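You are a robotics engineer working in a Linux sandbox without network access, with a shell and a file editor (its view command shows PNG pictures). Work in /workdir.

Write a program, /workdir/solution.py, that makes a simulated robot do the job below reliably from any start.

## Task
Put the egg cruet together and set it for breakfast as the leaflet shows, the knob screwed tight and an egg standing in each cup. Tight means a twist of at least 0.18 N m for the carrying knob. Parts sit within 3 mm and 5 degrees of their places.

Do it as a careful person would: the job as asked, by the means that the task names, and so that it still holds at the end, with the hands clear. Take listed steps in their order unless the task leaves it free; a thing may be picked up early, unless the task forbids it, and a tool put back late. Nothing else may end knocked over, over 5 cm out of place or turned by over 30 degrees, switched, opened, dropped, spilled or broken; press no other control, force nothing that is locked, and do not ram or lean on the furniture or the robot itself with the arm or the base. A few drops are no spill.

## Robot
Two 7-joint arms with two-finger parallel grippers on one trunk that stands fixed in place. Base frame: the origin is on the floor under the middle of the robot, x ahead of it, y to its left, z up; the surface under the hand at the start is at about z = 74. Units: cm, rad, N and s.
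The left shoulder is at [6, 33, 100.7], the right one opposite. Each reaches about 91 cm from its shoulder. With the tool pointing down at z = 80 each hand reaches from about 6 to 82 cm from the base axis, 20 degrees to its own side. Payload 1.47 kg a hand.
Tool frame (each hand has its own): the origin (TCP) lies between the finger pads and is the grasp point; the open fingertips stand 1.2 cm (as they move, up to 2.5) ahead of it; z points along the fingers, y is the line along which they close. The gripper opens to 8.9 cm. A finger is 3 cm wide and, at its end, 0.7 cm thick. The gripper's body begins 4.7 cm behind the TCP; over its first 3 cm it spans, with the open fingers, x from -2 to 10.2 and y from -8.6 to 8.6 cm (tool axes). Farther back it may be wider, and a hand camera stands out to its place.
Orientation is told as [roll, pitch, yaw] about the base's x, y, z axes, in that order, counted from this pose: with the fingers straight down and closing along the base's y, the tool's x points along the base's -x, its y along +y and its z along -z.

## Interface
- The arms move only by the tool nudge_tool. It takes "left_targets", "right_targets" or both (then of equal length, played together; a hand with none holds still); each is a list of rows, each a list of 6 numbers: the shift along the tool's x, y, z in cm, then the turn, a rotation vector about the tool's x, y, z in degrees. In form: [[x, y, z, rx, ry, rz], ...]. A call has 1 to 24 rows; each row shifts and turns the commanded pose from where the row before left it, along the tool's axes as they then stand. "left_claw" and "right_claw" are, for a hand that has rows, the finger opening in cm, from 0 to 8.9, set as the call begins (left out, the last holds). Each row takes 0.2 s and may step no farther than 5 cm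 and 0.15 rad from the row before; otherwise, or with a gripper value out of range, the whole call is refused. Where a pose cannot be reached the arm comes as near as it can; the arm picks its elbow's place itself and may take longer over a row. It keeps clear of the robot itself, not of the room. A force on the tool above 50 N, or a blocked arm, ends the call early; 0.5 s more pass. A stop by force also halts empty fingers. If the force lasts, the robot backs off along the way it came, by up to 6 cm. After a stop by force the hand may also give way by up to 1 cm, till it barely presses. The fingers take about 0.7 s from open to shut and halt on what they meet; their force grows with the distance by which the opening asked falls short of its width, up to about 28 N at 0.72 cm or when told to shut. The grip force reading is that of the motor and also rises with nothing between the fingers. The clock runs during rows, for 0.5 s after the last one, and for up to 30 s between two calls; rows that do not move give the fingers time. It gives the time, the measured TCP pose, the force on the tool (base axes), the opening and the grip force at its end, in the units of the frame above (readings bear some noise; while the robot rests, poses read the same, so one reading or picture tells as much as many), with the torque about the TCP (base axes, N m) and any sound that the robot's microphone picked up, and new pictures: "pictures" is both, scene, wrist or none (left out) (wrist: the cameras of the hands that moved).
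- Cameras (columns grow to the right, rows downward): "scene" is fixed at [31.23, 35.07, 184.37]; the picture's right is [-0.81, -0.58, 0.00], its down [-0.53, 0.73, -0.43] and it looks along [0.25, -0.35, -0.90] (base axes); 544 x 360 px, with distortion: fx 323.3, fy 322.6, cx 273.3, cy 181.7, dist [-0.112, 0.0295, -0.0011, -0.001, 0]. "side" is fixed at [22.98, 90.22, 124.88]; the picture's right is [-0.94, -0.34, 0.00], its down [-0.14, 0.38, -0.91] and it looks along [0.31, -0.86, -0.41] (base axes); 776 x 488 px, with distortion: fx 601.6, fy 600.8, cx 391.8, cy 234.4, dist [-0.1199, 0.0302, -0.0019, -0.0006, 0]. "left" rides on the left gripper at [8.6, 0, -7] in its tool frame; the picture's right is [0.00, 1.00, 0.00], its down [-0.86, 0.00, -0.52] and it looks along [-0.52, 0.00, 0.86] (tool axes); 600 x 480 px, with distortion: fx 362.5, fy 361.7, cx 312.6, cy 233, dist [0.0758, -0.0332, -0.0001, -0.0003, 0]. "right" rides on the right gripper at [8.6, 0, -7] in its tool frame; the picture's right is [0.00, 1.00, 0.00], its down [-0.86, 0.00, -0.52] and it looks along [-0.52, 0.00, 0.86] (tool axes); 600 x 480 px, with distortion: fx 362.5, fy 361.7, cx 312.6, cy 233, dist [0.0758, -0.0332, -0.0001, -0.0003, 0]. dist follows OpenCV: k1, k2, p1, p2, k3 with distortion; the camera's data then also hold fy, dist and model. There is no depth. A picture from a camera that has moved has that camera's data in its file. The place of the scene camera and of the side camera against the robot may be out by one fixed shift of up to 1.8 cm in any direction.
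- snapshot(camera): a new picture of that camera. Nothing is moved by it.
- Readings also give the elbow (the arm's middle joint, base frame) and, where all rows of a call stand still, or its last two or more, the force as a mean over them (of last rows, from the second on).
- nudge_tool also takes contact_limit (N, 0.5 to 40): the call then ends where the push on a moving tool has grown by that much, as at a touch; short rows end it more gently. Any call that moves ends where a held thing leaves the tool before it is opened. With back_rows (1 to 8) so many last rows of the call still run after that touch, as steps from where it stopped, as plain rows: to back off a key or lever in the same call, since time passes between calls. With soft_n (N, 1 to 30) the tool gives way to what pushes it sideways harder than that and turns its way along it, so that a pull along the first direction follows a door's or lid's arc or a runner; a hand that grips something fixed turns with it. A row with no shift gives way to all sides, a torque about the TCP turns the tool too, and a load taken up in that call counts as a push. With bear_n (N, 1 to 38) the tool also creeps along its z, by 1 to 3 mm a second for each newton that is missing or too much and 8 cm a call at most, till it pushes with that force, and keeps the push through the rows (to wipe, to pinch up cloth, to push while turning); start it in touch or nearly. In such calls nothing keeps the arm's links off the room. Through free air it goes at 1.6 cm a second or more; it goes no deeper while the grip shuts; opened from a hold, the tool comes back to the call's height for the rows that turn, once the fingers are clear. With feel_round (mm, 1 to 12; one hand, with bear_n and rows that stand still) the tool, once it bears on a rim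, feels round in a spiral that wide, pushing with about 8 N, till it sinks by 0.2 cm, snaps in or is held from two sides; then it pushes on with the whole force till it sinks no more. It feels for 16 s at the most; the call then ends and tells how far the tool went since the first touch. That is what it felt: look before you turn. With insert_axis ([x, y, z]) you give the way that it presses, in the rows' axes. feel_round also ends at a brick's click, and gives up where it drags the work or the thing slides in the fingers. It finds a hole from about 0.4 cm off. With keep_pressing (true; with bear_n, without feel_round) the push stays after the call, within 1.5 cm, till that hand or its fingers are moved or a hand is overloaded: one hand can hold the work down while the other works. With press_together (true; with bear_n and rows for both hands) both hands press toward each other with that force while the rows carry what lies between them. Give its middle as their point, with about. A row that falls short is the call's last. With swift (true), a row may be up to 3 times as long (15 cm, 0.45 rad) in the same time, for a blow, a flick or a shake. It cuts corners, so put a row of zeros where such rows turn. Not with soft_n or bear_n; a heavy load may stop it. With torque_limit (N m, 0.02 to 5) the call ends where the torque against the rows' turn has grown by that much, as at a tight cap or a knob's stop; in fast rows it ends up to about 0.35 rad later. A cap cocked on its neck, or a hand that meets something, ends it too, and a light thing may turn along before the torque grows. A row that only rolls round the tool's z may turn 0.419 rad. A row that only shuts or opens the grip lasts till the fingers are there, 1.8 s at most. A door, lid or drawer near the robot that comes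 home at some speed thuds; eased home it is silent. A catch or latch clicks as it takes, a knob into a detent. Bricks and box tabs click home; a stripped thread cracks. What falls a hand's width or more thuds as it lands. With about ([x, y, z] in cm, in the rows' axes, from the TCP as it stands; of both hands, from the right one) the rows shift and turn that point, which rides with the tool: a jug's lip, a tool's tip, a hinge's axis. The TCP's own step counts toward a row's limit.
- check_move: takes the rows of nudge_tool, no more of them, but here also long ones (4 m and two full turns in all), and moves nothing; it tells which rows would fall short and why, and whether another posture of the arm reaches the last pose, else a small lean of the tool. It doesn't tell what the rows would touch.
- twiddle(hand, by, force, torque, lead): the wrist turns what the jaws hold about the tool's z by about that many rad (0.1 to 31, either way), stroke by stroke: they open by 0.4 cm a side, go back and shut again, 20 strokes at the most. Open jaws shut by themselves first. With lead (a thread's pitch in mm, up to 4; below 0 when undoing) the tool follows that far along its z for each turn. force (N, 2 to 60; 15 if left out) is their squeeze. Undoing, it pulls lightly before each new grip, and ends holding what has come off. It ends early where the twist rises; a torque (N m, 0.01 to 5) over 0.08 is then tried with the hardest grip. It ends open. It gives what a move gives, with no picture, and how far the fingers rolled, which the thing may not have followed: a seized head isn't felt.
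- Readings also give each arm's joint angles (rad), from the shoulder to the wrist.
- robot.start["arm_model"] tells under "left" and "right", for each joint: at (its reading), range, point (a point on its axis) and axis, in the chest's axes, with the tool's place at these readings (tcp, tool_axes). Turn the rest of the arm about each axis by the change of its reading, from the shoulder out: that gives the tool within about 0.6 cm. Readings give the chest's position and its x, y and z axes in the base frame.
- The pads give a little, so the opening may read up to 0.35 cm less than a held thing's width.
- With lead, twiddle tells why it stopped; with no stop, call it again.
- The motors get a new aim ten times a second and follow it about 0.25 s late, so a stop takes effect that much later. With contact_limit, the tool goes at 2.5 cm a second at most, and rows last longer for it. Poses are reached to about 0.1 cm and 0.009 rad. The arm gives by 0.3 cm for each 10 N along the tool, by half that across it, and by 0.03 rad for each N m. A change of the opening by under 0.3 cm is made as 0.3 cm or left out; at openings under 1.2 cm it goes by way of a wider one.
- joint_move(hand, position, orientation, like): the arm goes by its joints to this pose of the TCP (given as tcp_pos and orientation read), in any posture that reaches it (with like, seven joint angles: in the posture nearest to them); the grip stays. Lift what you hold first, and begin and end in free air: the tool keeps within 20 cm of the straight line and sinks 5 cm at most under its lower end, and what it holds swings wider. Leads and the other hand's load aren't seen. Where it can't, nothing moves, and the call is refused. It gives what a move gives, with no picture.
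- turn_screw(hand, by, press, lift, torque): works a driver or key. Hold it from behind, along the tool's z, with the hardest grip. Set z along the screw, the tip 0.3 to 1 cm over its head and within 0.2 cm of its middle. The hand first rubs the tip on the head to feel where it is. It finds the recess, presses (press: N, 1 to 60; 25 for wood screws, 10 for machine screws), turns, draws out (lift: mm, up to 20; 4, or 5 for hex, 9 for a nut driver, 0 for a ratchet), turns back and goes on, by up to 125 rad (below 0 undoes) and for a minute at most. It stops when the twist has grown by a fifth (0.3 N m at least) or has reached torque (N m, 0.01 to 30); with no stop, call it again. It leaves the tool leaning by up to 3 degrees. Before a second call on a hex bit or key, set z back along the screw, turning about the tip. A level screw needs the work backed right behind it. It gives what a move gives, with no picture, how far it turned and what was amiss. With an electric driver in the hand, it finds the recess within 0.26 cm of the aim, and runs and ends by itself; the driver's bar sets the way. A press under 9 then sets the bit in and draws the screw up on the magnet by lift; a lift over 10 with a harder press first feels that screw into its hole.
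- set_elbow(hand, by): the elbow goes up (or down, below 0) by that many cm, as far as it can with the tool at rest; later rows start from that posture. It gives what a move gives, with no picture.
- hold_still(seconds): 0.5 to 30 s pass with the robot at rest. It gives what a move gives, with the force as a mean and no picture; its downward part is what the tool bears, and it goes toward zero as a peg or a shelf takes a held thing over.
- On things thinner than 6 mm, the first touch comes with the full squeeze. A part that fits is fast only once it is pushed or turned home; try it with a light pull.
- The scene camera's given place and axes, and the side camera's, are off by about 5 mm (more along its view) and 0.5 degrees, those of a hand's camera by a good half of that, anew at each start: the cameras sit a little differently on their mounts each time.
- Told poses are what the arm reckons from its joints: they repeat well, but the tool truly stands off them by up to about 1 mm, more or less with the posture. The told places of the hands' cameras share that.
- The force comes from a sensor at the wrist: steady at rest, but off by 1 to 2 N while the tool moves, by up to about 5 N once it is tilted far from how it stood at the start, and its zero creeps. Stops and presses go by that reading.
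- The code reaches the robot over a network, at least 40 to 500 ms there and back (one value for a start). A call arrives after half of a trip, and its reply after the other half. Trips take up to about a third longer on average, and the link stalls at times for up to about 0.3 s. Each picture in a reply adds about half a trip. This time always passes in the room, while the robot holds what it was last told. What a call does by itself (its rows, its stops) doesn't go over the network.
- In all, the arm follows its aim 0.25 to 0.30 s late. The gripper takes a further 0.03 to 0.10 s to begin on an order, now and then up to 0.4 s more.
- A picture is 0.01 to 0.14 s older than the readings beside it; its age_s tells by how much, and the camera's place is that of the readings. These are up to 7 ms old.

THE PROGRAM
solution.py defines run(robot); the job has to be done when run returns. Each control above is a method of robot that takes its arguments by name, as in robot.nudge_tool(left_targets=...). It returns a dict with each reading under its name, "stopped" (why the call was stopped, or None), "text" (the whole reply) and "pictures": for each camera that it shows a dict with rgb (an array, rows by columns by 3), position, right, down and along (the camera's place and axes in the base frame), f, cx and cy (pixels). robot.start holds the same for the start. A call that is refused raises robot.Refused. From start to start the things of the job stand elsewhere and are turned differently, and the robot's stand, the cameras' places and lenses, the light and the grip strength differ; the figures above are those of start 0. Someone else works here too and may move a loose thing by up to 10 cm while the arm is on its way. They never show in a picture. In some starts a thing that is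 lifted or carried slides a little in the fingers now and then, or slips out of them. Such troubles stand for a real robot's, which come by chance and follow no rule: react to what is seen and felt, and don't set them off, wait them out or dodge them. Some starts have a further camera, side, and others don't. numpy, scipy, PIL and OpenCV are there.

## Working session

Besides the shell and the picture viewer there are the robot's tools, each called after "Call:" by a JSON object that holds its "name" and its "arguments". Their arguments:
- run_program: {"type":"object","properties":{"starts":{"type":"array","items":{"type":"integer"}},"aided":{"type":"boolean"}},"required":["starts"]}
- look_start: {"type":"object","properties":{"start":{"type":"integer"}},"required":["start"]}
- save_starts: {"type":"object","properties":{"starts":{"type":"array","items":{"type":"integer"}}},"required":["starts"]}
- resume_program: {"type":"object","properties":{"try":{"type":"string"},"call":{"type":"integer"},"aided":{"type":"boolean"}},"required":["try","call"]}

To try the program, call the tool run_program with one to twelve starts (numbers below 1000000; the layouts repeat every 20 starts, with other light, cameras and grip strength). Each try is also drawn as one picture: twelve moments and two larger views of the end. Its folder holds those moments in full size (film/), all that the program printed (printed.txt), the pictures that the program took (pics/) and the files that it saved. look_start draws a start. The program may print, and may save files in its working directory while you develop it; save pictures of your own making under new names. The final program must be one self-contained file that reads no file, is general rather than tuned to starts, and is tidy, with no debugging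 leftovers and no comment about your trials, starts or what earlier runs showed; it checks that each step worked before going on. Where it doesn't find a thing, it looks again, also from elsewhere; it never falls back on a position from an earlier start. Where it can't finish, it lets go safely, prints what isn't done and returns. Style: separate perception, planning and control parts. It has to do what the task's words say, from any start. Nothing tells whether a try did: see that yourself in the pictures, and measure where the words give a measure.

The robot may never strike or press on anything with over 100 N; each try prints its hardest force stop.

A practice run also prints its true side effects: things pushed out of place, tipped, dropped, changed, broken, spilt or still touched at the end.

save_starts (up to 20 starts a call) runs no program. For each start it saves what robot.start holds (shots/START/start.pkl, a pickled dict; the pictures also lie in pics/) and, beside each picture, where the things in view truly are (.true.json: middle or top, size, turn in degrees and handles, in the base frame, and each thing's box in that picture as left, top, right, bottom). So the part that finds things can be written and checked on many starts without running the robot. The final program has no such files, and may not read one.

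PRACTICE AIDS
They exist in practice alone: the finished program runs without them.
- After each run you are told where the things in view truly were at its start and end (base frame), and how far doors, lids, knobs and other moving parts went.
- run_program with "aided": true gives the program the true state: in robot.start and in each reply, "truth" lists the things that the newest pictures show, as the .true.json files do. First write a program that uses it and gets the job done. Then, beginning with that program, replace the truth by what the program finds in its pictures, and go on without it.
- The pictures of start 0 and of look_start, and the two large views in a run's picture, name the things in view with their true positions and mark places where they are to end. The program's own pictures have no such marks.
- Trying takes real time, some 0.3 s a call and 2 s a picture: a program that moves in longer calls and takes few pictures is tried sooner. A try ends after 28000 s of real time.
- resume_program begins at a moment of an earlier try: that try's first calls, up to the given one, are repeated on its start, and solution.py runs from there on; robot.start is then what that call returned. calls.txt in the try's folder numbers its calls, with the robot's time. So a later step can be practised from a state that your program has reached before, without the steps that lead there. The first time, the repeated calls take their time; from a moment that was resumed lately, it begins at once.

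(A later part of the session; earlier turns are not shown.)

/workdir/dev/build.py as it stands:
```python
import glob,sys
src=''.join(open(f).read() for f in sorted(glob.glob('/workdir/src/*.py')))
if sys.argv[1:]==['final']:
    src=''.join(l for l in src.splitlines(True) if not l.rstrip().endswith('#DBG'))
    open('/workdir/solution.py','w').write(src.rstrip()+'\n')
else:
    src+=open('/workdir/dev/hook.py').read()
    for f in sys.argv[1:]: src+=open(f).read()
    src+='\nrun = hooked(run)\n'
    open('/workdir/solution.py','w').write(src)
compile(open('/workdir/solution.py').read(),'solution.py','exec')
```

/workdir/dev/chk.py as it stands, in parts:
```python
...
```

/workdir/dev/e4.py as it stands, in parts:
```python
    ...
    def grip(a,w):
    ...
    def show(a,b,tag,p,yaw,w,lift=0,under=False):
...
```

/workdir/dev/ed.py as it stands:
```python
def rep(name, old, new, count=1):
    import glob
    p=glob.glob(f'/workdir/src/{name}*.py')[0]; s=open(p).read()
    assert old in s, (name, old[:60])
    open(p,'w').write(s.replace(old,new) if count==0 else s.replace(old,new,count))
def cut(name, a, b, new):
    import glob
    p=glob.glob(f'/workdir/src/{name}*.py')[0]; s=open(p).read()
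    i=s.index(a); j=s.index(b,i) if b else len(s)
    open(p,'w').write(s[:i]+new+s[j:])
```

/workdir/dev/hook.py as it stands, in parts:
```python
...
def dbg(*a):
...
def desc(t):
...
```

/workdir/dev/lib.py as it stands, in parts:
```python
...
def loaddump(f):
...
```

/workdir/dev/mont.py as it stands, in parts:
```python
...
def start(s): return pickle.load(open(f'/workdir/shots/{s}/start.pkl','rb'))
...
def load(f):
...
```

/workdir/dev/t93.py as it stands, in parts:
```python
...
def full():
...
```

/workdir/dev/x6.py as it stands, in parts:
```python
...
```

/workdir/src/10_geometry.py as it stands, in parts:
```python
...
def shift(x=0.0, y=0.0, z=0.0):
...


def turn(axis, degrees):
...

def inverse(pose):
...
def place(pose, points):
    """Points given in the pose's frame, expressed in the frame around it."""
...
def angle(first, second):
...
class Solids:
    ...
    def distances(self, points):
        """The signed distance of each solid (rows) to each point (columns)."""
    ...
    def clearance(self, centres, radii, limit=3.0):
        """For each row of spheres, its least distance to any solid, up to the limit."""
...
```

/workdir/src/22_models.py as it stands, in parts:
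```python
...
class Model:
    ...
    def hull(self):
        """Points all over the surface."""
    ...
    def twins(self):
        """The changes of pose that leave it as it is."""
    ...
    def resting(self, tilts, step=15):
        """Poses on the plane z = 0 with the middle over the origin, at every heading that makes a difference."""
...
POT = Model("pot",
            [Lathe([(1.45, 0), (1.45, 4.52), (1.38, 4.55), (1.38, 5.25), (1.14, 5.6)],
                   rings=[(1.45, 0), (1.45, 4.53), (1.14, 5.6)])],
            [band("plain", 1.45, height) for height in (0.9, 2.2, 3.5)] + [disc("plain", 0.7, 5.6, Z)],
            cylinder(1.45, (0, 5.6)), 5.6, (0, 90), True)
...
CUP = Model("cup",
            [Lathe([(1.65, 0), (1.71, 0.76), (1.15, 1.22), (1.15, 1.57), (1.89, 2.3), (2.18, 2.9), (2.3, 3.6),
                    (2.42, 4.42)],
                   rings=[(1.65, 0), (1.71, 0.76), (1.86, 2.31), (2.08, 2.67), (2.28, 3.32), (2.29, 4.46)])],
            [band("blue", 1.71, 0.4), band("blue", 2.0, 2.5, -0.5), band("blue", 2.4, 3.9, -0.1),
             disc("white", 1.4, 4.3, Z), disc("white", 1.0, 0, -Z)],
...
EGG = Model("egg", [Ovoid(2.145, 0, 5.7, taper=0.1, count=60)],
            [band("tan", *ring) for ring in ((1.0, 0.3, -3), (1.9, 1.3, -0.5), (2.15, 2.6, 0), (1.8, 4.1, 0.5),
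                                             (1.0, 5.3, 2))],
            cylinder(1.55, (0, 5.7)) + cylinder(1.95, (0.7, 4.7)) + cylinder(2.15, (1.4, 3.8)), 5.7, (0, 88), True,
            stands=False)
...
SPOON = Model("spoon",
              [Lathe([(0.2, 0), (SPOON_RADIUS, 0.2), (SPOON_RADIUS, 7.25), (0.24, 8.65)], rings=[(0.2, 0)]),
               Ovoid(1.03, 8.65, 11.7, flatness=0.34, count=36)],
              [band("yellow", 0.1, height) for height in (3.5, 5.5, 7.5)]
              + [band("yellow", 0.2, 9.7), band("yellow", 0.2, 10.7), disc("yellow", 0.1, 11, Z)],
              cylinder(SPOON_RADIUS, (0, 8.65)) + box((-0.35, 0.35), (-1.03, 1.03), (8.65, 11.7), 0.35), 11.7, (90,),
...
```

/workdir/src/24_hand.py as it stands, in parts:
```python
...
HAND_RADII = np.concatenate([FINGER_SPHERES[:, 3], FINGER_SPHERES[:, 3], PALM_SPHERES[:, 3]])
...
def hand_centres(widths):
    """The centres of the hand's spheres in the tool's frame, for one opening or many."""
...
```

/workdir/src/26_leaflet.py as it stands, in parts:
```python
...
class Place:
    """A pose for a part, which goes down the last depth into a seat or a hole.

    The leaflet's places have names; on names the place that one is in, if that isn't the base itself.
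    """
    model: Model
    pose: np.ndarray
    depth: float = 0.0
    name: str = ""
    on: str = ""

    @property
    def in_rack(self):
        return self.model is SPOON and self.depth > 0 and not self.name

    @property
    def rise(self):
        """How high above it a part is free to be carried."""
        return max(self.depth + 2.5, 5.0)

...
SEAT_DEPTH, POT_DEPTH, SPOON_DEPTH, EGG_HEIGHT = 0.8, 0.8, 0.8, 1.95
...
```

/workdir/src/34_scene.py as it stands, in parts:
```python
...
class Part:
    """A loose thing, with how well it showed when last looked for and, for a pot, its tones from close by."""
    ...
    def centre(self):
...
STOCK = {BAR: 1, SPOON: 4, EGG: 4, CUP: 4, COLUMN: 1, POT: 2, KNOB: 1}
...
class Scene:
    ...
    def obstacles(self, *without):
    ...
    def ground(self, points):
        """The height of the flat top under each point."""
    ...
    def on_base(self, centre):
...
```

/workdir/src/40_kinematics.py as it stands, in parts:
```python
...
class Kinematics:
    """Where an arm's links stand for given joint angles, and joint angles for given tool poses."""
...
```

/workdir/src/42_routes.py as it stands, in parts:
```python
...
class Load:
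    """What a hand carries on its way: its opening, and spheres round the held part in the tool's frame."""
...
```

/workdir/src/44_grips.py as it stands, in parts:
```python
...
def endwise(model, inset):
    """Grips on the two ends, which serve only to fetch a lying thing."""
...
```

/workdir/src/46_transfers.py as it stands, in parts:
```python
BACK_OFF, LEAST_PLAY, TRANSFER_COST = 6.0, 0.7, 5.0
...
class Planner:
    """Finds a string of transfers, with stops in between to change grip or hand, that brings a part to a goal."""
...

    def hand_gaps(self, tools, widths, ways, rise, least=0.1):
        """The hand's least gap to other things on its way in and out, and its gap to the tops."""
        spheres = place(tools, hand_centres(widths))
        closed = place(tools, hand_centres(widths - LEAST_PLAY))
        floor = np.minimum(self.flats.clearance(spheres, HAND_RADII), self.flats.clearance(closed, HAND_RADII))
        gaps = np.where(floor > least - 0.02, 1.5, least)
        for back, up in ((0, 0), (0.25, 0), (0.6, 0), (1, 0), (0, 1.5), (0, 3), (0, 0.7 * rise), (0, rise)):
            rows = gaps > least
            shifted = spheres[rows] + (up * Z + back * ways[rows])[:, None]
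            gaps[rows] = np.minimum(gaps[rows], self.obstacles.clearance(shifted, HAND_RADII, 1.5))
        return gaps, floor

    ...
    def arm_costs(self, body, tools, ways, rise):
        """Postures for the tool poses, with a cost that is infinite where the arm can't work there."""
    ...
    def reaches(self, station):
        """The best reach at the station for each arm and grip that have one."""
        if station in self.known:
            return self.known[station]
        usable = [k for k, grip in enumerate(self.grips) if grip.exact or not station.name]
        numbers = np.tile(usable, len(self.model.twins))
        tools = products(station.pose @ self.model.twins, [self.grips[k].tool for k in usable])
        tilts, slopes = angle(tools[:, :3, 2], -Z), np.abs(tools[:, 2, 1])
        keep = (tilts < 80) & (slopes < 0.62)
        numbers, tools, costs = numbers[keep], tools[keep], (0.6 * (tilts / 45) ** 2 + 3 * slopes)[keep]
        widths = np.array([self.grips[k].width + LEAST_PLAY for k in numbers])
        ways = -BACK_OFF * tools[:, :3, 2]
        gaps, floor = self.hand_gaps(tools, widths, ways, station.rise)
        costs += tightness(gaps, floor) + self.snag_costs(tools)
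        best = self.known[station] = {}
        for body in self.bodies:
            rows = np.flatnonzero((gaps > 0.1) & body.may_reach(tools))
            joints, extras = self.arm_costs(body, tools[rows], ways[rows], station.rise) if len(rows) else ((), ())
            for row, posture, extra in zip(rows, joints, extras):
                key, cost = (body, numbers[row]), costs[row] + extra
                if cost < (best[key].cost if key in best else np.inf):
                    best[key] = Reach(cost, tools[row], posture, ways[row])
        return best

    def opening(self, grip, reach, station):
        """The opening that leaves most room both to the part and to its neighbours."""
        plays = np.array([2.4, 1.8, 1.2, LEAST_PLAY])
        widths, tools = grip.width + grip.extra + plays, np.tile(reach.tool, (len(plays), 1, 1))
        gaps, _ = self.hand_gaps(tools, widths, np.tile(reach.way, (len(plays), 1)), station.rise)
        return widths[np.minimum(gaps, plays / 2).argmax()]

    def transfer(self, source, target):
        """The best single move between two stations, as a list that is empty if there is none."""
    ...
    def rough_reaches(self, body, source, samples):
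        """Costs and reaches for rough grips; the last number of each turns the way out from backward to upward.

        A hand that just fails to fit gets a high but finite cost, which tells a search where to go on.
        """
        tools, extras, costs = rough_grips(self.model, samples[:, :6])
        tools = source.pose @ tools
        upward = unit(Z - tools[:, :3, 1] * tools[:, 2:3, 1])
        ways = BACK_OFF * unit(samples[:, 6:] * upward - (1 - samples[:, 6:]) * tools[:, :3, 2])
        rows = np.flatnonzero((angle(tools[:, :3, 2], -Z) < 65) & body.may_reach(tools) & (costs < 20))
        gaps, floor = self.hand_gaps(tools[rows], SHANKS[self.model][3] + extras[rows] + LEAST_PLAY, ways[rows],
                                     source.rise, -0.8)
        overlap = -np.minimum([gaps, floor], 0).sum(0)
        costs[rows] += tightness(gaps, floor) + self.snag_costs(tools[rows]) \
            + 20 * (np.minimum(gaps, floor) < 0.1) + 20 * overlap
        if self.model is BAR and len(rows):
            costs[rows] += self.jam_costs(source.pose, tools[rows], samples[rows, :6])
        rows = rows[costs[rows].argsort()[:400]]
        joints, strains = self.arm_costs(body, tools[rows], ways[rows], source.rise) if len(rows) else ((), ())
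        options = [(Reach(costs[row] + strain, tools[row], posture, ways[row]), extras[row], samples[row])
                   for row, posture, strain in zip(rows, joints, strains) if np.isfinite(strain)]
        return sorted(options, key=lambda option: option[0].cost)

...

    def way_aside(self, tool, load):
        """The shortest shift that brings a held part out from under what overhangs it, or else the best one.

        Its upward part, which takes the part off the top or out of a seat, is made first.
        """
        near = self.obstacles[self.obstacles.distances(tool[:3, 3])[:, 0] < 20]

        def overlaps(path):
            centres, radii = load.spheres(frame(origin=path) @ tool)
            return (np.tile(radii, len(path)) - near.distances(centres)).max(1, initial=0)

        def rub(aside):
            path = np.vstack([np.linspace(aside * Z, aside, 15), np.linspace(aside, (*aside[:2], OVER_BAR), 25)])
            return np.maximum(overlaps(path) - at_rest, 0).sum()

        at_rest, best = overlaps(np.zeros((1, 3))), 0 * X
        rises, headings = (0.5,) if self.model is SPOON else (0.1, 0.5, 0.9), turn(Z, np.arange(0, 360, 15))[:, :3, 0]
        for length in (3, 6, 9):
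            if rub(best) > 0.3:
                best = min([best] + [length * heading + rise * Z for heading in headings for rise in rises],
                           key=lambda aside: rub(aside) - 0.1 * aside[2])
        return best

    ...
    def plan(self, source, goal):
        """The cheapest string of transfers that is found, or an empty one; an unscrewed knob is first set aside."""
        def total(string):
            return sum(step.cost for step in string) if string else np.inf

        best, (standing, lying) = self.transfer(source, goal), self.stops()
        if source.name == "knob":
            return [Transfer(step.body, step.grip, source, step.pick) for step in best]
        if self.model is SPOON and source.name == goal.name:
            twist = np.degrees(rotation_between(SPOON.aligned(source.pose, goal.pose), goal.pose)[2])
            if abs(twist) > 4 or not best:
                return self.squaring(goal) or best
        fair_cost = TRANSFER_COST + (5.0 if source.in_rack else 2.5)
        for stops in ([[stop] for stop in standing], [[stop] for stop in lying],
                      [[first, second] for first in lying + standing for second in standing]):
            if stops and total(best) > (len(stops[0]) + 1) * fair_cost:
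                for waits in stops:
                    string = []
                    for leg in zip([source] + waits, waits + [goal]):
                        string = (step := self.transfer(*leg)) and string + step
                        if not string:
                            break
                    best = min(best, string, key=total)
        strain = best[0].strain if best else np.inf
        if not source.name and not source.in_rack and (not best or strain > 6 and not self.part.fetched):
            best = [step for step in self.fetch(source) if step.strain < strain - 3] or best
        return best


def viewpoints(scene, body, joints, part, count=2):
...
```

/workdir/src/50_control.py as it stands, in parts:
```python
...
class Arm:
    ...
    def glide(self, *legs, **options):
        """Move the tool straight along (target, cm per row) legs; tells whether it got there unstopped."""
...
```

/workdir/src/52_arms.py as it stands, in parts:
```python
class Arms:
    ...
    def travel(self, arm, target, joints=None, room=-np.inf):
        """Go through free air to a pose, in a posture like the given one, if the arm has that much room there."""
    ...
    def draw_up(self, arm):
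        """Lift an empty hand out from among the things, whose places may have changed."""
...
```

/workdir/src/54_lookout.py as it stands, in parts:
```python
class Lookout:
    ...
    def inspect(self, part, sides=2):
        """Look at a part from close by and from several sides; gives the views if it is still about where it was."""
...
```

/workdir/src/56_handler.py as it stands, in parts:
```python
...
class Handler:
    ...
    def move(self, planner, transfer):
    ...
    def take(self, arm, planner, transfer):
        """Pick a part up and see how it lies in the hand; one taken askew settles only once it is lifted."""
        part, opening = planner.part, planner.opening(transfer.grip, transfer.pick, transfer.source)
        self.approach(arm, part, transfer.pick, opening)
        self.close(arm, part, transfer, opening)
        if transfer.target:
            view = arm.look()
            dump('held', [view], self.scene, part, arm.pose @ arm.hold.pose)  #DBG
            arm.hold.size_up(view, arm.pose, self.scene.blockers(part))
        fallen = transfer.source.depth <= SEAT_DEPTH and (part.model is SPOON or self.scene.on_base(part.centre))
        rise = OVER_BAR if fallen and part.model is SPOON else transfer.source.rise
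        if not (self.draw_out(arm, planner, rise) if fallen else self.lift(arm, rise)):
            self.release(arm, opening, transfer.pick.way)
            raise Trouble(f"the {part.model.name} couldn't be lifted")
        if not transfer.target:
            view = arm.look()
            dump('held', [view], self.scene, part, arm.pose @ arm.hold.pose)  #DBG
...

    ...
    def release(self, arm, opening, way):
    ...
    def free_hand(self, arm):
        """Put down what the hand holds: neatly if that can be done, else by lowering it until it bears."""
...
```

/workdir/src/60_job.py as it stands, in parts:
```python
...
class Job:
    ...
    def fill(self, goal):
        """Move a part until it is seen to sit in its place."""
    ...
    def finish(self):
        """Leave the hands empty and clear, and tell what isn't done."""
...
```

View /workdir/tmp/a.png

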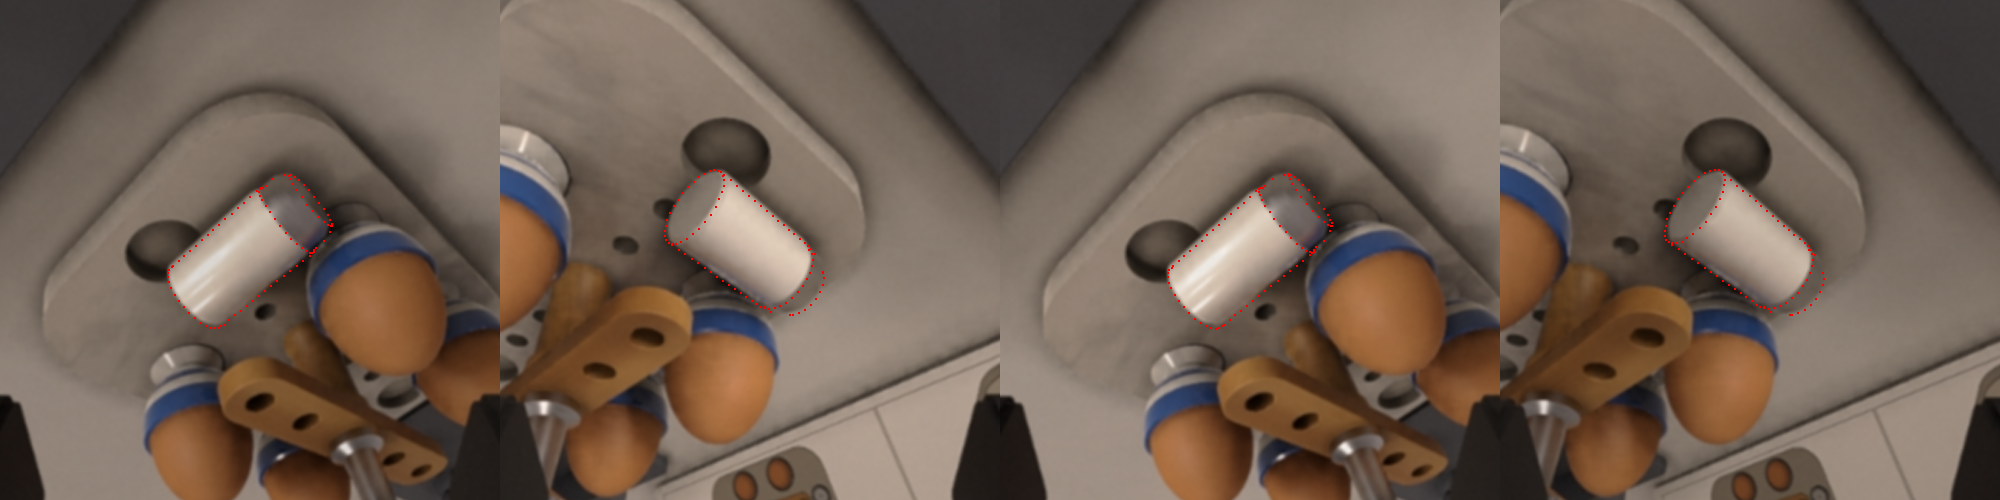

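```bash
cd /workdir/dev; cat > t106.py <<'E'
from lib import *
st=start(6); bodies=[Kinematics(st,h) for h in ('left','right')]; bodies[0].other,bodies[1].other=bodies[::-1]
views,sc,part,d=loaddump('../runs/049_start146/d936_inspect.pkl'); sc.parts.append(part)
goal=next(g for g in sc.places if g.name=='salt pot')
if __name__=='__main__':
  pl=Planner(sc,bodies,part); src=Place(POT,part.pose)
  print(len(pl.reaches(src)), [desc(t) for t in pl.plan(src,goal)])
  for g in endwise(POT,0.7):
    tools=src.pose@POT.twins@g.tool; tilts=angle(tools[:,:3,2],-Z); tools=tools[(tilts<80)&(tools[:,1,2]<0.1)]
    ways=-6*tools[:,:3,2]
    gaps,floor=pl.hand_gaps(tools,np.full(len(tools),g.width+LEAST_PLAY),ways,5,-3)
    now=pl.obstacles.clearance(place(tools,hand_centres(g.width+LEAST_PLAY)),HAND_RADII)
    print('tilt',angle(tools[:,:3,2],-Z).round(),'now',now.round(2),'gaps',gaps.round(2),'floor',floor.round(2),[pl.arm_costs(b,tools,ways,5)[1].round(1) for b in bodies])
E
python t106.py
```

```text
0 []
tilt [75. 60. 45. 30. 15.  1.] now [ 0.65  0.37  0.17  0.19 -0.31 -1.25] gaps [-0.16 -0.39 -0.4  -0.5  -0.53 -1.25] floor [-1.26 -0.18 -0.08  0.12  0.39  0.73] [array([0.7, 0.6, 0.5, 0.4, 0.3, 0.1]), array([inf, inf, inf, inf, inf, inf])]
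tilt [75. 60. 45. 30. 15.  1.] now [ 1.02  0.7   0.43  0.24  0.05 -1.21] gaps [ 0.18 -0.11 -0.34 -0.41 -0.48 -1.21] floor [-1.15  0.02  0.2   0.46  0.78  1.13] [array([0.7, 0.6, 0.5, 0.4, 0.3, 0.1]), array([inf, inf, inf, inf, inf, inf])]
tilt [75. 60. 45. 30. 15.  1.] now [ 0.65  0.37  0.17  0.19  0.21 -0.43] gaps [-3.   -0.39 -0.4  -0.5  -0.53 -0.54] floor [-5.84 -2.81 -0.08  0.12  0.39  0.73] [array([0.4, 0.4, 0.4, 0.3, 0.3, 0.2]), array([inf, inf, inf, inf, inf, inf])]
tilt [75. 60. 45. 30. 15.  1.] now [ 1.02  0.7   0.43  0.24  0.2  -0.38] gaps [-3.   -0.11 -0.34 -0.41 -0.48 -0.54] floor [-5.74 -3.01  0.2   0.46  0.78  1.13] [array([0.4, 0.4, 0.4, 0.3, 0.3, 0.2]), array([inf, inf, inf, inf, inf, inf])]
```

```bash
cd /workdir/dev; cat > e71.py <<'E'
from ed import *
rep('26','''    The leaflet's places have names; on names the place that one is in, if that isn't the base itself.
''','''    The leaflet's places have names; on names the place that one is in, if that isn't the base itself.
    From a covered place the part has to be drawn aside before it is raised.
''')
rep('26','''    on: str = ""
''','''    on: str = ""
    covered: bool = False
''')
rep('46','''    def hand_gaps(self, tools, widths, ways, rise, least=0.1):''','''    def hand_gaps(self, tools, widths, ways, station, least=0.1):''')
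rep('46','''        for back, up in ((0, 0), (0.25, 0), (0.6, 0), (1, 0), (0, 1.5), (0, 3), (0, 0.7 * rise), (0, rise)):
''','''        ups = () if station.covered else (1.5, 3, 0.7 * station.rise, station.rise)
        for back, up in [(back, 0) for back in (0, 0.25, 0.6, 1)] + [(0, up) for up in ups]:
''')
rep('46','self.hand_gaps(tools, widths, ways, station.rise)','self.hand_gaps(tools, widths, ways, station)')
rep('46','np.tile(reach.way, (len(plays), 1)), station.rise)','np.tile(reach.way, (len(plays), 1)), station)')
rep('46','''                                     source.rise, -0.8)''','''                                     source, -0.8)''')
rep('46','''    def way_aside(''','''    def may_be_covered(self, source):
        """Whether the part lies loose where something may overhang it."""
        return source.depth <= SEAT_DEPTH and (self.model is SPOON or self.scene.on_base(self.part.centre))

    def way_aside(''')
rep('46','''if step.strain < strain - 3] or best
''','''if step.strain < strain - 3] or best
        if not best and not source.covered and self.may_be_covered(source):
            return self.plan(replace(source, covered=True), goal)
''')
rep('56','''transfer.source.depth <= SEAT_DEPTH and (part.model is SPOON or self.scene.on_base(part.centre))''','''planner.may_be_covered(transfer.source)''')
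E
python e71.py; grep -n "hand_gaps" ../src/*.py; cat > t107.py <<'E'
from t106 import *
from multiprocessing import Pool
def show_plan(part,goal):
    pl=Planner(sc,bodies,part); plan=pl.plan(Place(part.model,part.pose),goal)
    if not plan: return 'NONE'
    t=plan[0]; load=Load(t.grip.width,place(inverse(t.pick.tool)@part.pose,part.model.hull[::19]))
    return '%s covered=%s aside %s'%([desc(t) for t in plan],t.source.covered,pl.way_aside(t.pick.tool,load).round(1))
def one(k):
    rng=np.random.default_rng(k); model=(POT,POT,CUP,EGG)[k%4]
    n={POT:11+k%2,CUP:6,EGG:10}[model]; goal=sc.places[n]
    sc.filled={g:Part(g.model,g.pose.copy()) for g in sc.places[:n]}; sc.parts=list(sc.filled.values())
    while True:
        c=goal.pose[:3,3]+rng.normal(size=3)*3; c[2]=sc.base[2,3]
        pose=shift(*c)@turn(Z,rng.uniform(0,360))@model.resting((model.rests[1],))[0]
        if sc.ground(c[None])[0]>c[2]-.1 and sc.obstacles().distances(place(pose,model.hull[::5])).min()>-0.25: break
    p=Part(model,pose); sc.parts.append(p)
    return model.name+' '+show(model,inverse(sc.base)@pose)+' '+show_plan(p,goal)
print(show_plan(part,goal))
with Pool(2) as p:
    for r in p.imap(one,range(32)): print(r,flush=True)
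E
time OMP_NUM_THREADS=1 timeout 300 python t107.py
```

```text
../src/46_transfers.py:55:    def hand_gaps(self, tools, widths, ways, station, least=0.1):
../src/46_transfers.py:109:        gaps, floor = self.hand_gaps(tools, widths, ways, station)
../src/46_transfers.py:125:        gaps, _ = self.hand_gaps(tools, widths, np.tile(reach.way, (len(plays), 1)), station)
../src/46_transfers.py:156:        gaps, floor = self.hand_gaps(tools[rows], SHANKS[self.model][3] + extras[rows] + LEAST_PLAY, ways[rows],
['L:2.5+3.5+0.2(t45>0)@t90', 'L:0.9+0.9+0.9(t45>45)'] covered=True aside [2.9 0.8 0.1]
pot [0.38 8.61 1.43] t90 h6 ['L:1.5+0.5+0.2(t15>0)@t90', 'L:0.9+0.9+0.9(t45>45)'] covered=False aside [0. 0. 0.]
pot [ 1.05 -6.54  1.45] t90 h-19 NONE
cup [-4.14  2.03  2.03] t79 h33 ['L:4.1(t31>0)@t999 fetch'] covered=False aside [-0.8  2.9  0.9]
egg [0.35 5.84 2.16] t88 h77 ['L:7.1(t30>0)@t999 fetch'] covered=False aside [3.  5.2 0.5]
pot [-1.96  8.49  1.44] t90 h29 ['L:4.9(t5>0)@t999 fetch'] covered=False aside [0. 0. 0.]
pot [ 3.41 -8.68  1.46] t90 h16 ['R:1.5+1.8+0.0(t15>0)@t90', 'R:0.9+1.1+1.0(t45>45)'] covered=False aside [0. 0. 0.]
cup [-1.52  8.92  2.02] t79 h135 ['L:0.9+1.1+1.0(t34>45)'] covered=False aside [3.  0.  0.9]
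egg [-2.06  9.23  2.15] t88 h18 ['L:1.5+0.3+0.2(t2>2)@t88', 'R:2.1+1.4+1.1(t43>45)'] covered=False aside [0. 0. 0.]
pot [-6.94  8.46  1.44] t90 h134 ['L:0.9+1.6+0.9(t45>45)'] covered=False aside [0. 0. 0.]
pot [-2.41 -8.26  1.46] t90 h-80 ['R:0.9+1.0+2.5(t15>75)@t0', 'L:0.0+0.0+0.1(t0>0)'] covered=False aside [0. 0. 0.]
cup [-5.44  3.99  2.03] t79 h-57 ['L:1.9+0.3+0.2(t11>11)@t79', 'R:0.4+0.8+0.7(t49>30)'] covered=False aside [0. 0. 0.]
egg [-7.71  7.38  2.16] t88 h157 ['L:2.1+1.4+1.5(t43>45)'] covered=False aside [0. 0. 0.]
pot [-5.73  9.46  1.43] t90 h163 ['L:0.9+1.9+0.6(t60>30)'] covered=False aside [0. 0. 0.]
pot [ 3.96 -7.85  1.45] t90 h1 ['R:7.7(t37>0)@t999 fetch'] covered=False aside [0. 0. 0.]
cup [-5.75  7.35  2.03] t79 h-102 ['R:0.9+2.9+1.0(t43>45)'] covered=False aside [0. 0. 0.]
egg [-6.46  9.89  2.15] t88 h-21 ['L:0.0+0.0+0.2(t2>2)@t88', 'R:2.1+1.4+1.1(t43>45)'] covered=False aside [0. 0. 0.]
pot [-1.78 10.9   1.43] t90 h125 ['L:0.9+1.3+0.9(t45>45)'] covered=False aside [0. 0. 0.]
pot [ 3.31 -7.99  1.45] t90 h132 ['R:1.1(t10>0)@t999 fetch'] covered=False aside [-1.5 -2.6  0.9]
cup [-6.01  0.22  2.03] t79 h30 ['R:2.5+1.9+0.7(t19>11)@t79', 'R:0.4+0.8+1.1(t34>45)'] covered=False aside [0. 0. 0.]
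egg [-0.53  6.79  2.15] t88 h-100 ['L:0.6+0.9+0.1(t2>2)@t88', 'R:2.1+1.4+1.1(t43>45)'] covered=False aside [-0.8  2.9  0.1]
pot [1.24 7.53 1.44] t90 h-5 ['L:9.0(t20>0)@t999 fetch'] covered=True aside [1.5 2.6 0.9]
pot [ -0.15 -11.4    1.46] t90 h40 ['L:0.4+0.8+0.2(t15>15)@t90', 'R:0.9+1.2+0.6(t60>30)'] covered=False aside [0. 0. 0.]
cup [-5.77  1.5   2.03] t79 h18 ['R:2.5+1.1+0.7(t19>11)@t79', 'R:0.4+0.8+1.1(t34>45)'] covered=False aside [0. 0. 0.]
egg [-5.96  9.03  2.15] t88 h162 ['L:2.1+1.3+1.5(t43>45)'] covered=False aside [0. 0. 0.]
pot [ 4.06 10.02  1.43] t90 h-178 ['L:1.5+0.2+0.2(t0>0)@t90', 'L:0.9+0.9+0.9(t45>45)'] covered=False aside [0. 0. 0.]
pot [ 1.06 -9.02  1.46] t90 h132 ['R:0.9+4.9+0.4(t15>15)@t90', 'R:0.9+1.1+1.0(t45>45)'] covered=False aside [3.  0.  0.9]
cup [-0.59  6.21  2.03] t79 h123 ['L:0.9+0.8+1.0(t34>45)'] covered=False aside [4.2 4.2 0.1]
egg [-0.93  5.92  2.16] t88 h116 ['L:7.3(t29>0)@t999 fetch'] covered=False aside [-2.9  0.8  0.5]
pot [-3.62  9.41  1.43] t90 h11 ['L:1.5+0.2+0.2(t0>0)@t90', 'L:0.9+0.9+0.9(t45>45)'] covered=False aside [0. 0. 0.]
pot [-1.17 -8.84  1.46] t90 h95 ['L:0.2(t1>0)@t999 fetch'] covered=False aside [-2.9 -0.8  0.9]
cup [0.03 5.82 2.03] t79 h-147 ['L:2.5+7.2+0.7(t61>19)@t79', 'R:0.4+0.8+0.7(t49>30)'] covered=False aside [-2.1  2.1  0.1]
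egg [-5.49  8.84  2.15] t88 h151 ['L:2.1+1.4+1.5(t43>45)'] covered=False aside [0. 0. 0.]
real	2m10.816s
user	3m58.610s
sys	0m5.351s
```

```bash
cd /workdir/dev; cp -r ../src ../bak/src_c13b; sed '/job.recover()/,$d' x6.py > x8.py; cat >> x8.py <<'E'
    d = pickle.load(open('/workdir/runs/046_start146/d091_inspect.pkl', 'rb')); M = {m.name: m for m in STOCK}
    sc.parts += [Part(M[n], p, 0.7) for n, p in d['parts'] if n in ('egg', 'spoon', 'pot')]
    cup = Part(CUP, pickle.load(open('/workdir/tmp/cup146.pkl', 'rb')), 0.7); sc.parts.append(cup)
    salt = min((p for p in sc.parts if p.model is POT), key=lambda p: p.centre[0])
    def stash(part, pose):
        spot = Place(part.model, pose, covered=True)
        for _ in range(3):
            job.lookout.inspect(part)
            pl = Planner(sc, [a.body for a in job.arms], part); plan = pl.plan(Place(part.model, part.pose), spot); t = plan[0]
            dbg('STASH', [desc(t) for t in plan])
            if t.target is not spot: job.handler.move(pl, t); continue
            arm = next(a for a in job.arms if a.body is t.body)
            job.handler.take(arm, pl, t); tool = t.put.tool; aside = 6 * Y
            job.arms.travel(arm, shift(*aside + 10 * Z) @ tool, t.put.joints)
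            arm.glide((shift(*aside + 0.15 * Z) @ tool, 1.0)); arm.glide((shift(z=0.1) @ tool, 0.4), contact_limit=4)
            part.pose = arm.pose @ arm.hold.pose; job.handler.release(arm, t.grip.width + 0.7, t.put.way)
            return
    def attempt(goal):
        for _ in range(3):
            try: return job.fill(goal)
            except Trouble as e:
                dbg('TROUBLE', e); print('setback', e)
                for a in job.arms:
                    if a.hold: job.handler.free_hand(a)
                    job.arms.draw_up(a)
    stash(cup, shift(63.6, 13.5, sc.base[2, 3]) @ turn(Z, 90) @ CUP.resting((79,))[0]); attempt(sc.places[6])
    stash(salt, shift(66.0, 15.0, sc.base[2, 3]) @ POT.resting((90,))[0]); attempt(sc.places[11])
    job.finish()
E
python build.py x8.py
```

```text
(no output)
```

Call:
{"name": "resume_program", "arguments": {"try": "045_start146", "call": 327}}

```text
start 146: the program ran to its end; ended at 1139 s after 202 calls; force stops 0; side effects: none; picture: runs/050_start146/film.png
truly, at the start (base frame, cm): wooden column middle [48.9, 28.4, 75.2], turned -91.0 degrees; spoon bar middle [77.0, 40.5, 75.4], turned 37.0 degrees; egg cup middle [57.4, 45.0, 77.1], turned -90.0 degrees; boiled egg middle [49.3, -21.6, 76.8], turned 2.0 degrees; egg cup middle [64.8, 26.8, 77.1], turned -170.0 degrees; boiled egg middle [49.4, -5.4, 76.8], turned 118.0 degrees; egg cup middle [65.9, 45.0, 77.1], turned -90.0 degrees; boiled egg middle [63.8, -16.3, 77.7], turned 153.0 degrees; egg cup middle [65.9, 36.5, 77.1], turned -90.0 degrees; boiled egg middle [71.8, -20.2, 77.5], turned -97.0 degrees; egg spoon middle [75.7, -9.4, 80.7], turned -92.0 degrees; egg spoon middle [75.6, -13.9, 80.7], turned -92.0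 degrees; egg spoon middle [75.4, -18.4, 80.7], turned -92.0 degrees; egg spoon middle [75.2, -22.9, 80.7], turned -92.0 degrees; salt pot middle [64.7, -29.2, 77.7], turned -16.0 degrees; pepper pot middle [75.5, -31.9, 77.7], turned -137.0 degrees
truly, at the end (base frame, cm): wooden column middle [63.4, 7.6, 78.1], turned -54.0 degrees; spoon bar middle [63.4, 7.5, 81.1], turned 91.0 degrees; egg cup middle [58.7, 11.2, 77.1], turned 59.0 degrees; boiled egg middle [49.3, -21.6, 76.8], turned 2.0 degrees; egg cup middle [58.7, 3.9, 77.1], turned 31.0 degrees; boiled egg middle [49.4, -5.4, 76.8], turned 118.0 degrees; egg cup middle [68.2, 11.2, 77.1], turned -90.0 degrees; boiled egg middle [63.8, -16.3, 77.7], turned 153.0 degrees; egg cup middle [68.2, 4.0, 77.1], turned -102.0 degrees; boiled egg middle [71.8, -20.2, 77.5], turned -97.0 degrees; egg spoon middle [75.7, -9.4, 80.7], turned -92.0 degrees; egg spoon middle [75.6, -13.9, 80.7], turned -92.0 degrees; egg spoon middle [75.4, -18.4, 80.7], turned -92.0 degrees; egg spoon middle [75.2, -22.9, 80.7], turned -92.0 degrees; salt pot middle [63.4, 16.5, 77.7], turned -71.0 degrees; pepper pot middle [75.5, -31.9, 77.7], turned -137.0 degrees
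not done: egg 1, egg 2, egg 3, egg 4, pepper pot, spoon 1, spoon 2, spoon 3, spoon 4
```

```bash
cd /workdir; grep "STASH\|plan\|aside\|locate\|TROUBLE\|deviation\|>>" runs/050_start146/log.txt | cut -c1-130; cd dev; python build.py final; awk 'length>120' ../solution.py; python chk.py; cp ../solution.py ../bak/solution_051.py; diff ../bak/solution_045.py ../solution.py
```

```text
[11 769 1] locate cup [57.44 11.07 77.32] t65 h-177 q 0.79 0.87 2.0 ERR [ -7.36 -15.73   0.22] truth tilt 0
[11 769 2] STASH ['L:0.9+0.9+0.4(t14>19)@t79']
[17 781 2] aside [0. 0. 0.]
[32 809 3] locate cup [63.68 13.57 77.76] t79 h90 q 0.76 0.78 1.7 ERR [ -1.12 -13.23   0.66] truth tilt 0
[32 809 3] plan cup 4 ['L:0.4+1.9+1.0(t64>15)']
[41 826 6] aside [1.55 5.8  0.1 ]
[50 851 6]    >> nudge_tool stopped in row 17 (left hand): touch | 
[59 865 7] locate cup [58.8  11.09 77.11] t0 h177 q 0.76 0.93 1.7 ERR [ -6.   -15.71   0.01] truth tilt 0
[59 865 7] deviation cup 4 [0.05 0.07 0.07] [-0.04 -0.02 -0.  ]
[66 877 8] locate pot [ 64.92 -29.3   77.6 ] t0 h-111 q 0.73 1.00 2.0 ERR [ 0.22 -0.1  -0.1 ] truth tilt 0
[66 877 14] STASH ['R:0.9+0.7+1.2(t30>60)@t90', 'L:2.5+0.1+3.4(t0>45)@t90']
[84 916 16]    >> nudge_tool stopped in row 9 (right hand): touch | 
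[91 926 16] locate pot [ 39.86 -10.28  76.84] t0 h135 q 0.68 1.00 2.0 ERR [-24.84  18.92  -0.86] truth tilt 0
[91 926 22] STASH ['R:0.9+0.3+1.2(t30>60)@t90', 'L:2.5+0.1+3.4(t0>45)@t90']
[105 958 23]    >> nudge_tool stopped in row 14 (right hand): touch | 
[118 976 24] locate pot [48.63 21.02 75.49] t90 h-135 q 0.65 1.00 2.0 ERR [-16.07  50.22  -2.21] truth tilt 0
[118 976 24] STASH ['L:2.5+0.1+3.4(t0>45)@t90']
[141 1020 25] locate pot [ 75.77 -31.91  77.6 ] t0 h130 q 0.61 1.00 2.0 ERR [ 0.27 -0.01 -0.1 ] truth tilt 0
[151 1035 25] locate pot [66.01 14.92 77.19] t89 h0 q 0.66 1.00 1.6 ERR [ 1.31 44.12 -0.51] truth tilt 0
[151 1035 38] plan salt pot ['L:2.5+3.6+0.0(t45>0)@t90', 'L:0.9+1.2+0.9(t45>45)']
[158 1062 39] aside [2.9  0.78 0.1 ]
[167 1081 40]    >> nudge_tool stopped in row 10 (left hand): touch | 
[174 1090 40] locate pot [47.01  6.04 75.51] t90 h-135 q 0.69 1.00 2.0 ERR [-17.69  35.24  -2.19] truth tilt 0
[174 1090 41] plan salt pot ['L:0.9+1.2+0.9(t45>45)']
[190 1120 41]    >> nudge_tool stopped in row 19 (left hand): touch | 
[198 1132 42] locate pot [63.52 16.4  77.72] t0 h-104 q 0.68 1.00 1.6 ERR [-1.18 45.6   0.02] truth tilt 0
[198 1132 42] deviation salt pot [0.06 0.06 0.06] [-0.01 -0.06  0.  ]
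504a505
>     From a covered place the part has to be drawn aside before it is raised.
510a512
>     covered: bool = False
538a541,542
> SEAT_HOLLOWS = sum([cylinder(1.75, (-SEAT_DEPTH, 0), x, y) for x, y in CUP_SEATS]
>                    + [cylinder(1.5, (-POT_DEPTH, 0), 0, y) for y in POT_SEATS.values()], NOTHING)
986a991,993
>     def on_base(self, centre):
>         return BASE_SLAB.at(self.base).distances(centre)[0, 0] < 3.2
> 
988c995
<         """The spots on the flat tops at these offsets from the middle, as far as there is room on them."""
---
>         """The spots on the flat tops and down in the seats at these offsets from the middle, where there is room."""
991c998,1000
<         return spots[blockers.distances(spots + 2.2 * Z).min(0) > -0.3]
---
>         free = blockers.distances(spots + 2.2 * Z).min(0) > -0.3
>         hollow = SEAT_HOLLOWS.at(self.base).distances(spots).min(0) < 0.2
>         return np.vstack([spots[free], spots[free & hollow] - SEAT_DEPTH * Z])
1092,1094c1101,1104
<         height = (surface[:, 2] - self.ground(surface)).min()
<         sunk = height < -0.7 and self.flats().distances(surface).min() < -0.4
<         return height < 8 and not sunk and inside.mean() < 0.3
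---
>         heights = surface[:, 2] - self.ground(surface)
>         in_hollow = SEAT_HOLLOWS.at(self.base).distances(surface).min(0) < 0.3
>         sunk = (heights[~in_hollow] < -0.7).any() and self.flats().distances(surface).min() < -0.4
>         return heights.min() < 8 and not sunk and inside.mean() < 0.3
1134a1145,1146
>         taken = sum((cylinder(2.3, (-5, 5)).at(shift(*part.centre)) for part in self.parts
>                      if part.model is model and model.turned), blockers)
1136c1148
<             shifts = self.floor_spots(self.table[:3, 3] + corner, tile, blockers)
---
>             shifts = self.floor_spots(self.table[:3, 3] + corner, tile, taken)
1142,1143c1154,1155
<         on_base = [BASE_SLAB.at(self.base).distances(model.centre(pose))[0, 0] < 3.2 for pose in guesses]
<         guesses = [pose for pose, on in zip(guesses, on_base) if on][:4] \
---
>         on_base = [self.on_base(model.centre(pose)) for pose in guesses]
>         guesses = [pose for pose, on in zip(guesses, on_base) if on][:8] \
1225c1237,1240
<         """The likeliest poses in the room that the part may have slid to from a pose in the tool's frame."""
---
>         """Poses in the room that the part may have slid to from a pose in the tool's frame.
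> 
>         A cup mirrors the colours round it, which misleads the matching; so each small swing of it is tried as well.
>         """
1227,1228c1242,1244
<         poses = tool @ self.swung(pose, turn(Y, span(40, 5)))
<         return [match for _, match in best_matches(self.part.model, poses, shifts, [view], 3, 0.3)]
---
>         searches = [(span(40, 5), 3)] + [([small], 2) for small in span(10, 5) if self.part.model is CUP]
>         return [match for swings, count in searches for _, match in
>                 best_matches(self.part.model, tool @ self.swung(pose, turn(Y, swings)), shifts, [view], count, 0.3)]
1558c1574
< SKIM, OVER_BAR = 0.5, 10.0  # how far a fallen spoon is raised to draw it along, and to have it clear of the cruet
---
> OVER_BAR = 10.0  # how far a fallen part is raised to have it clear of the cruet
1611c1627
<     def hand_gaps(self, tools, widths, ways, rise, least=0.1):
---
>     def hand_gaps(self, tools, widths, ways, station, least=0.1):
1617c1633,1634
<         for back, up in ((0, 0), (0.25, 0), (0.6, 0), (1, 0), (0, 1.5), (0, 3), (0, 0.7 * rise), (0, rise)):
---
>         ups = () if station.covered else (1.5, 3, 0.7 * station.rise, station.rise)
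>         for back, up in [(back, 0) for back in (0, 0.25, 0.6, 1)] + [(0, up) for up in ups]:
1664c1681
<         gaps, floor = self.hand_gaps(tools, widths, ways, station.rise)
---
>         gaps, floor = self.hand_gaps(tools, widths, ways, station)
1680c1697
<         gaps, _ = self.hand_gaps(tools, widths, np.tile(reach.way, (len(plays), 1)), station.rise)
---
>         gaps, _ = self.hand_gaps(tools, widths, np.tile(reach.way, (len(plays), 1)), station)
1712c1729
<                                      source.rise, -0.8)
---
>                                      source, -0.8)
1741a1759,1762
>     def may_be_covered(self, source):
>         """Whether the part lies loose where something may overhang it."""
>         return source.depth <= SEAT_DEPTH and (self.model is SPOON or self.scene.on_base(self.part.centre))
> 
1743,1747c1764,1776
<         """The shortest level shift that brings a held part out from under what overhangs it, or else the best one."""
<         def gap(aside):
<             path = np.vstack([np.outer(np.linspace(0, 1, 25), aside) + SKIM * Z,
<                               aside + np.outer(np.arange(SKIM, OVER_BAR, 0.4), Z)])
<             return self.obstacles.clearance(*load.spheres(frame(origin=path) @ tool)).min()
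---
>         """The shortest shift that brings a held part out from under what overhangs it, or else the best one.
> 
>         Its upward part, which takes the part off the top or out of a seat, is made first.
>         """
>         near = self.obstacles[self.obstacles.distances(tool[:3, 3])[:, 0] < 20]
> 
>         def overlaps(path):
>             centres, radii = load.spheres(frame(origin=path) @ tool)
>             return (np.tile(radii, len(path)) - near.distances(centres)).max(1, initial=0)
> 
>         def rub(aside):
>             path = np.vstack([np.linspace(aside * Z, aside, 15), np.linspace(aside, (*aside[:2], OVER_BAR), 25)])
>             return np.maximum(overlaps(path) - at_rest, 0).sum()
1749c1778,1779
<         enough, best = min(self.obstacles.clearance(*load.spheres(tool[None]))[0] - 0.1, -0.3), 0 * X
---
>         at_rest, best = overlaps(np.zeros((1, 3))), 0 * X
>         rises, headings = (0.5,) if self.model is SPOON else (0.1, 0.5, 0.9), turn(Z, np.arange(0, 360, 15))[:, :3, 0]
1751,1752c1781,1783
<             if gap(best) < enough:
<                 best = max([best, *length * turn(Z, np.arange(0, 360, 15))[:, :3, 0]], key=gap)
---
>             if rub(best) > 0.3:
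>                 best = min([best] + [length * heading + rise * Z for heading in headings for rise in rises],
>                            key=lambda aside: rub(aside) - 0.1 * aside[2])
1806a1838,1839
>         if not best and not source.covered and self.may_be_covered(source):
>             return self.plan(replace(source, covered=True), goal)
2200,2201c2233,2235
<         fallen = part.model is SPOON and not transfer.source.depth
<         if not (self.draw_out(arm, planner) if fallen else self.lift(arm, transfer.source.rise)):
---
>         fallen = planner.may_be_covered(transfer.source)
>         rise = OVER_BAR if fallen and part.model is SPOON else transfer.source.rise
>         if not (self.draw_out(arm, planner, rise) if fallen else self.lift(arm, rise)):
2254,2256c2288,2290
<     def draw_out(self, arm, planner):
<         """Draw a fallen spoon out from under what would catch it, and raise it with care; tells whether it came."""
<         aside, start = planner.way_aside(arm.pose, arm.load), shift(z=SKIM) @ arm.pose
---
>     def draw_out(self, arm, planner, rise):
>         """Draw a fallen part out from under what would catch it, and raise it with care; tells whether it came."""
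>         aside, start = planner.way_aside(arm.pose, arm.load), arm.pose
2258,2259c2292,2293
<             arm.glide((start, 0.2), (shift(*aside) @ start, 0.4), contact_limit=4)
<         return self.lift(arm, OVER_BAR)
---
>             arm.glide((shift(z=aside[2]) @ start, 0.2), (shift(*aside) @ start, 0.4), contact_limit=4)
>         return self.lift(arm, OVER_BAR if aside.any() else rise)
```

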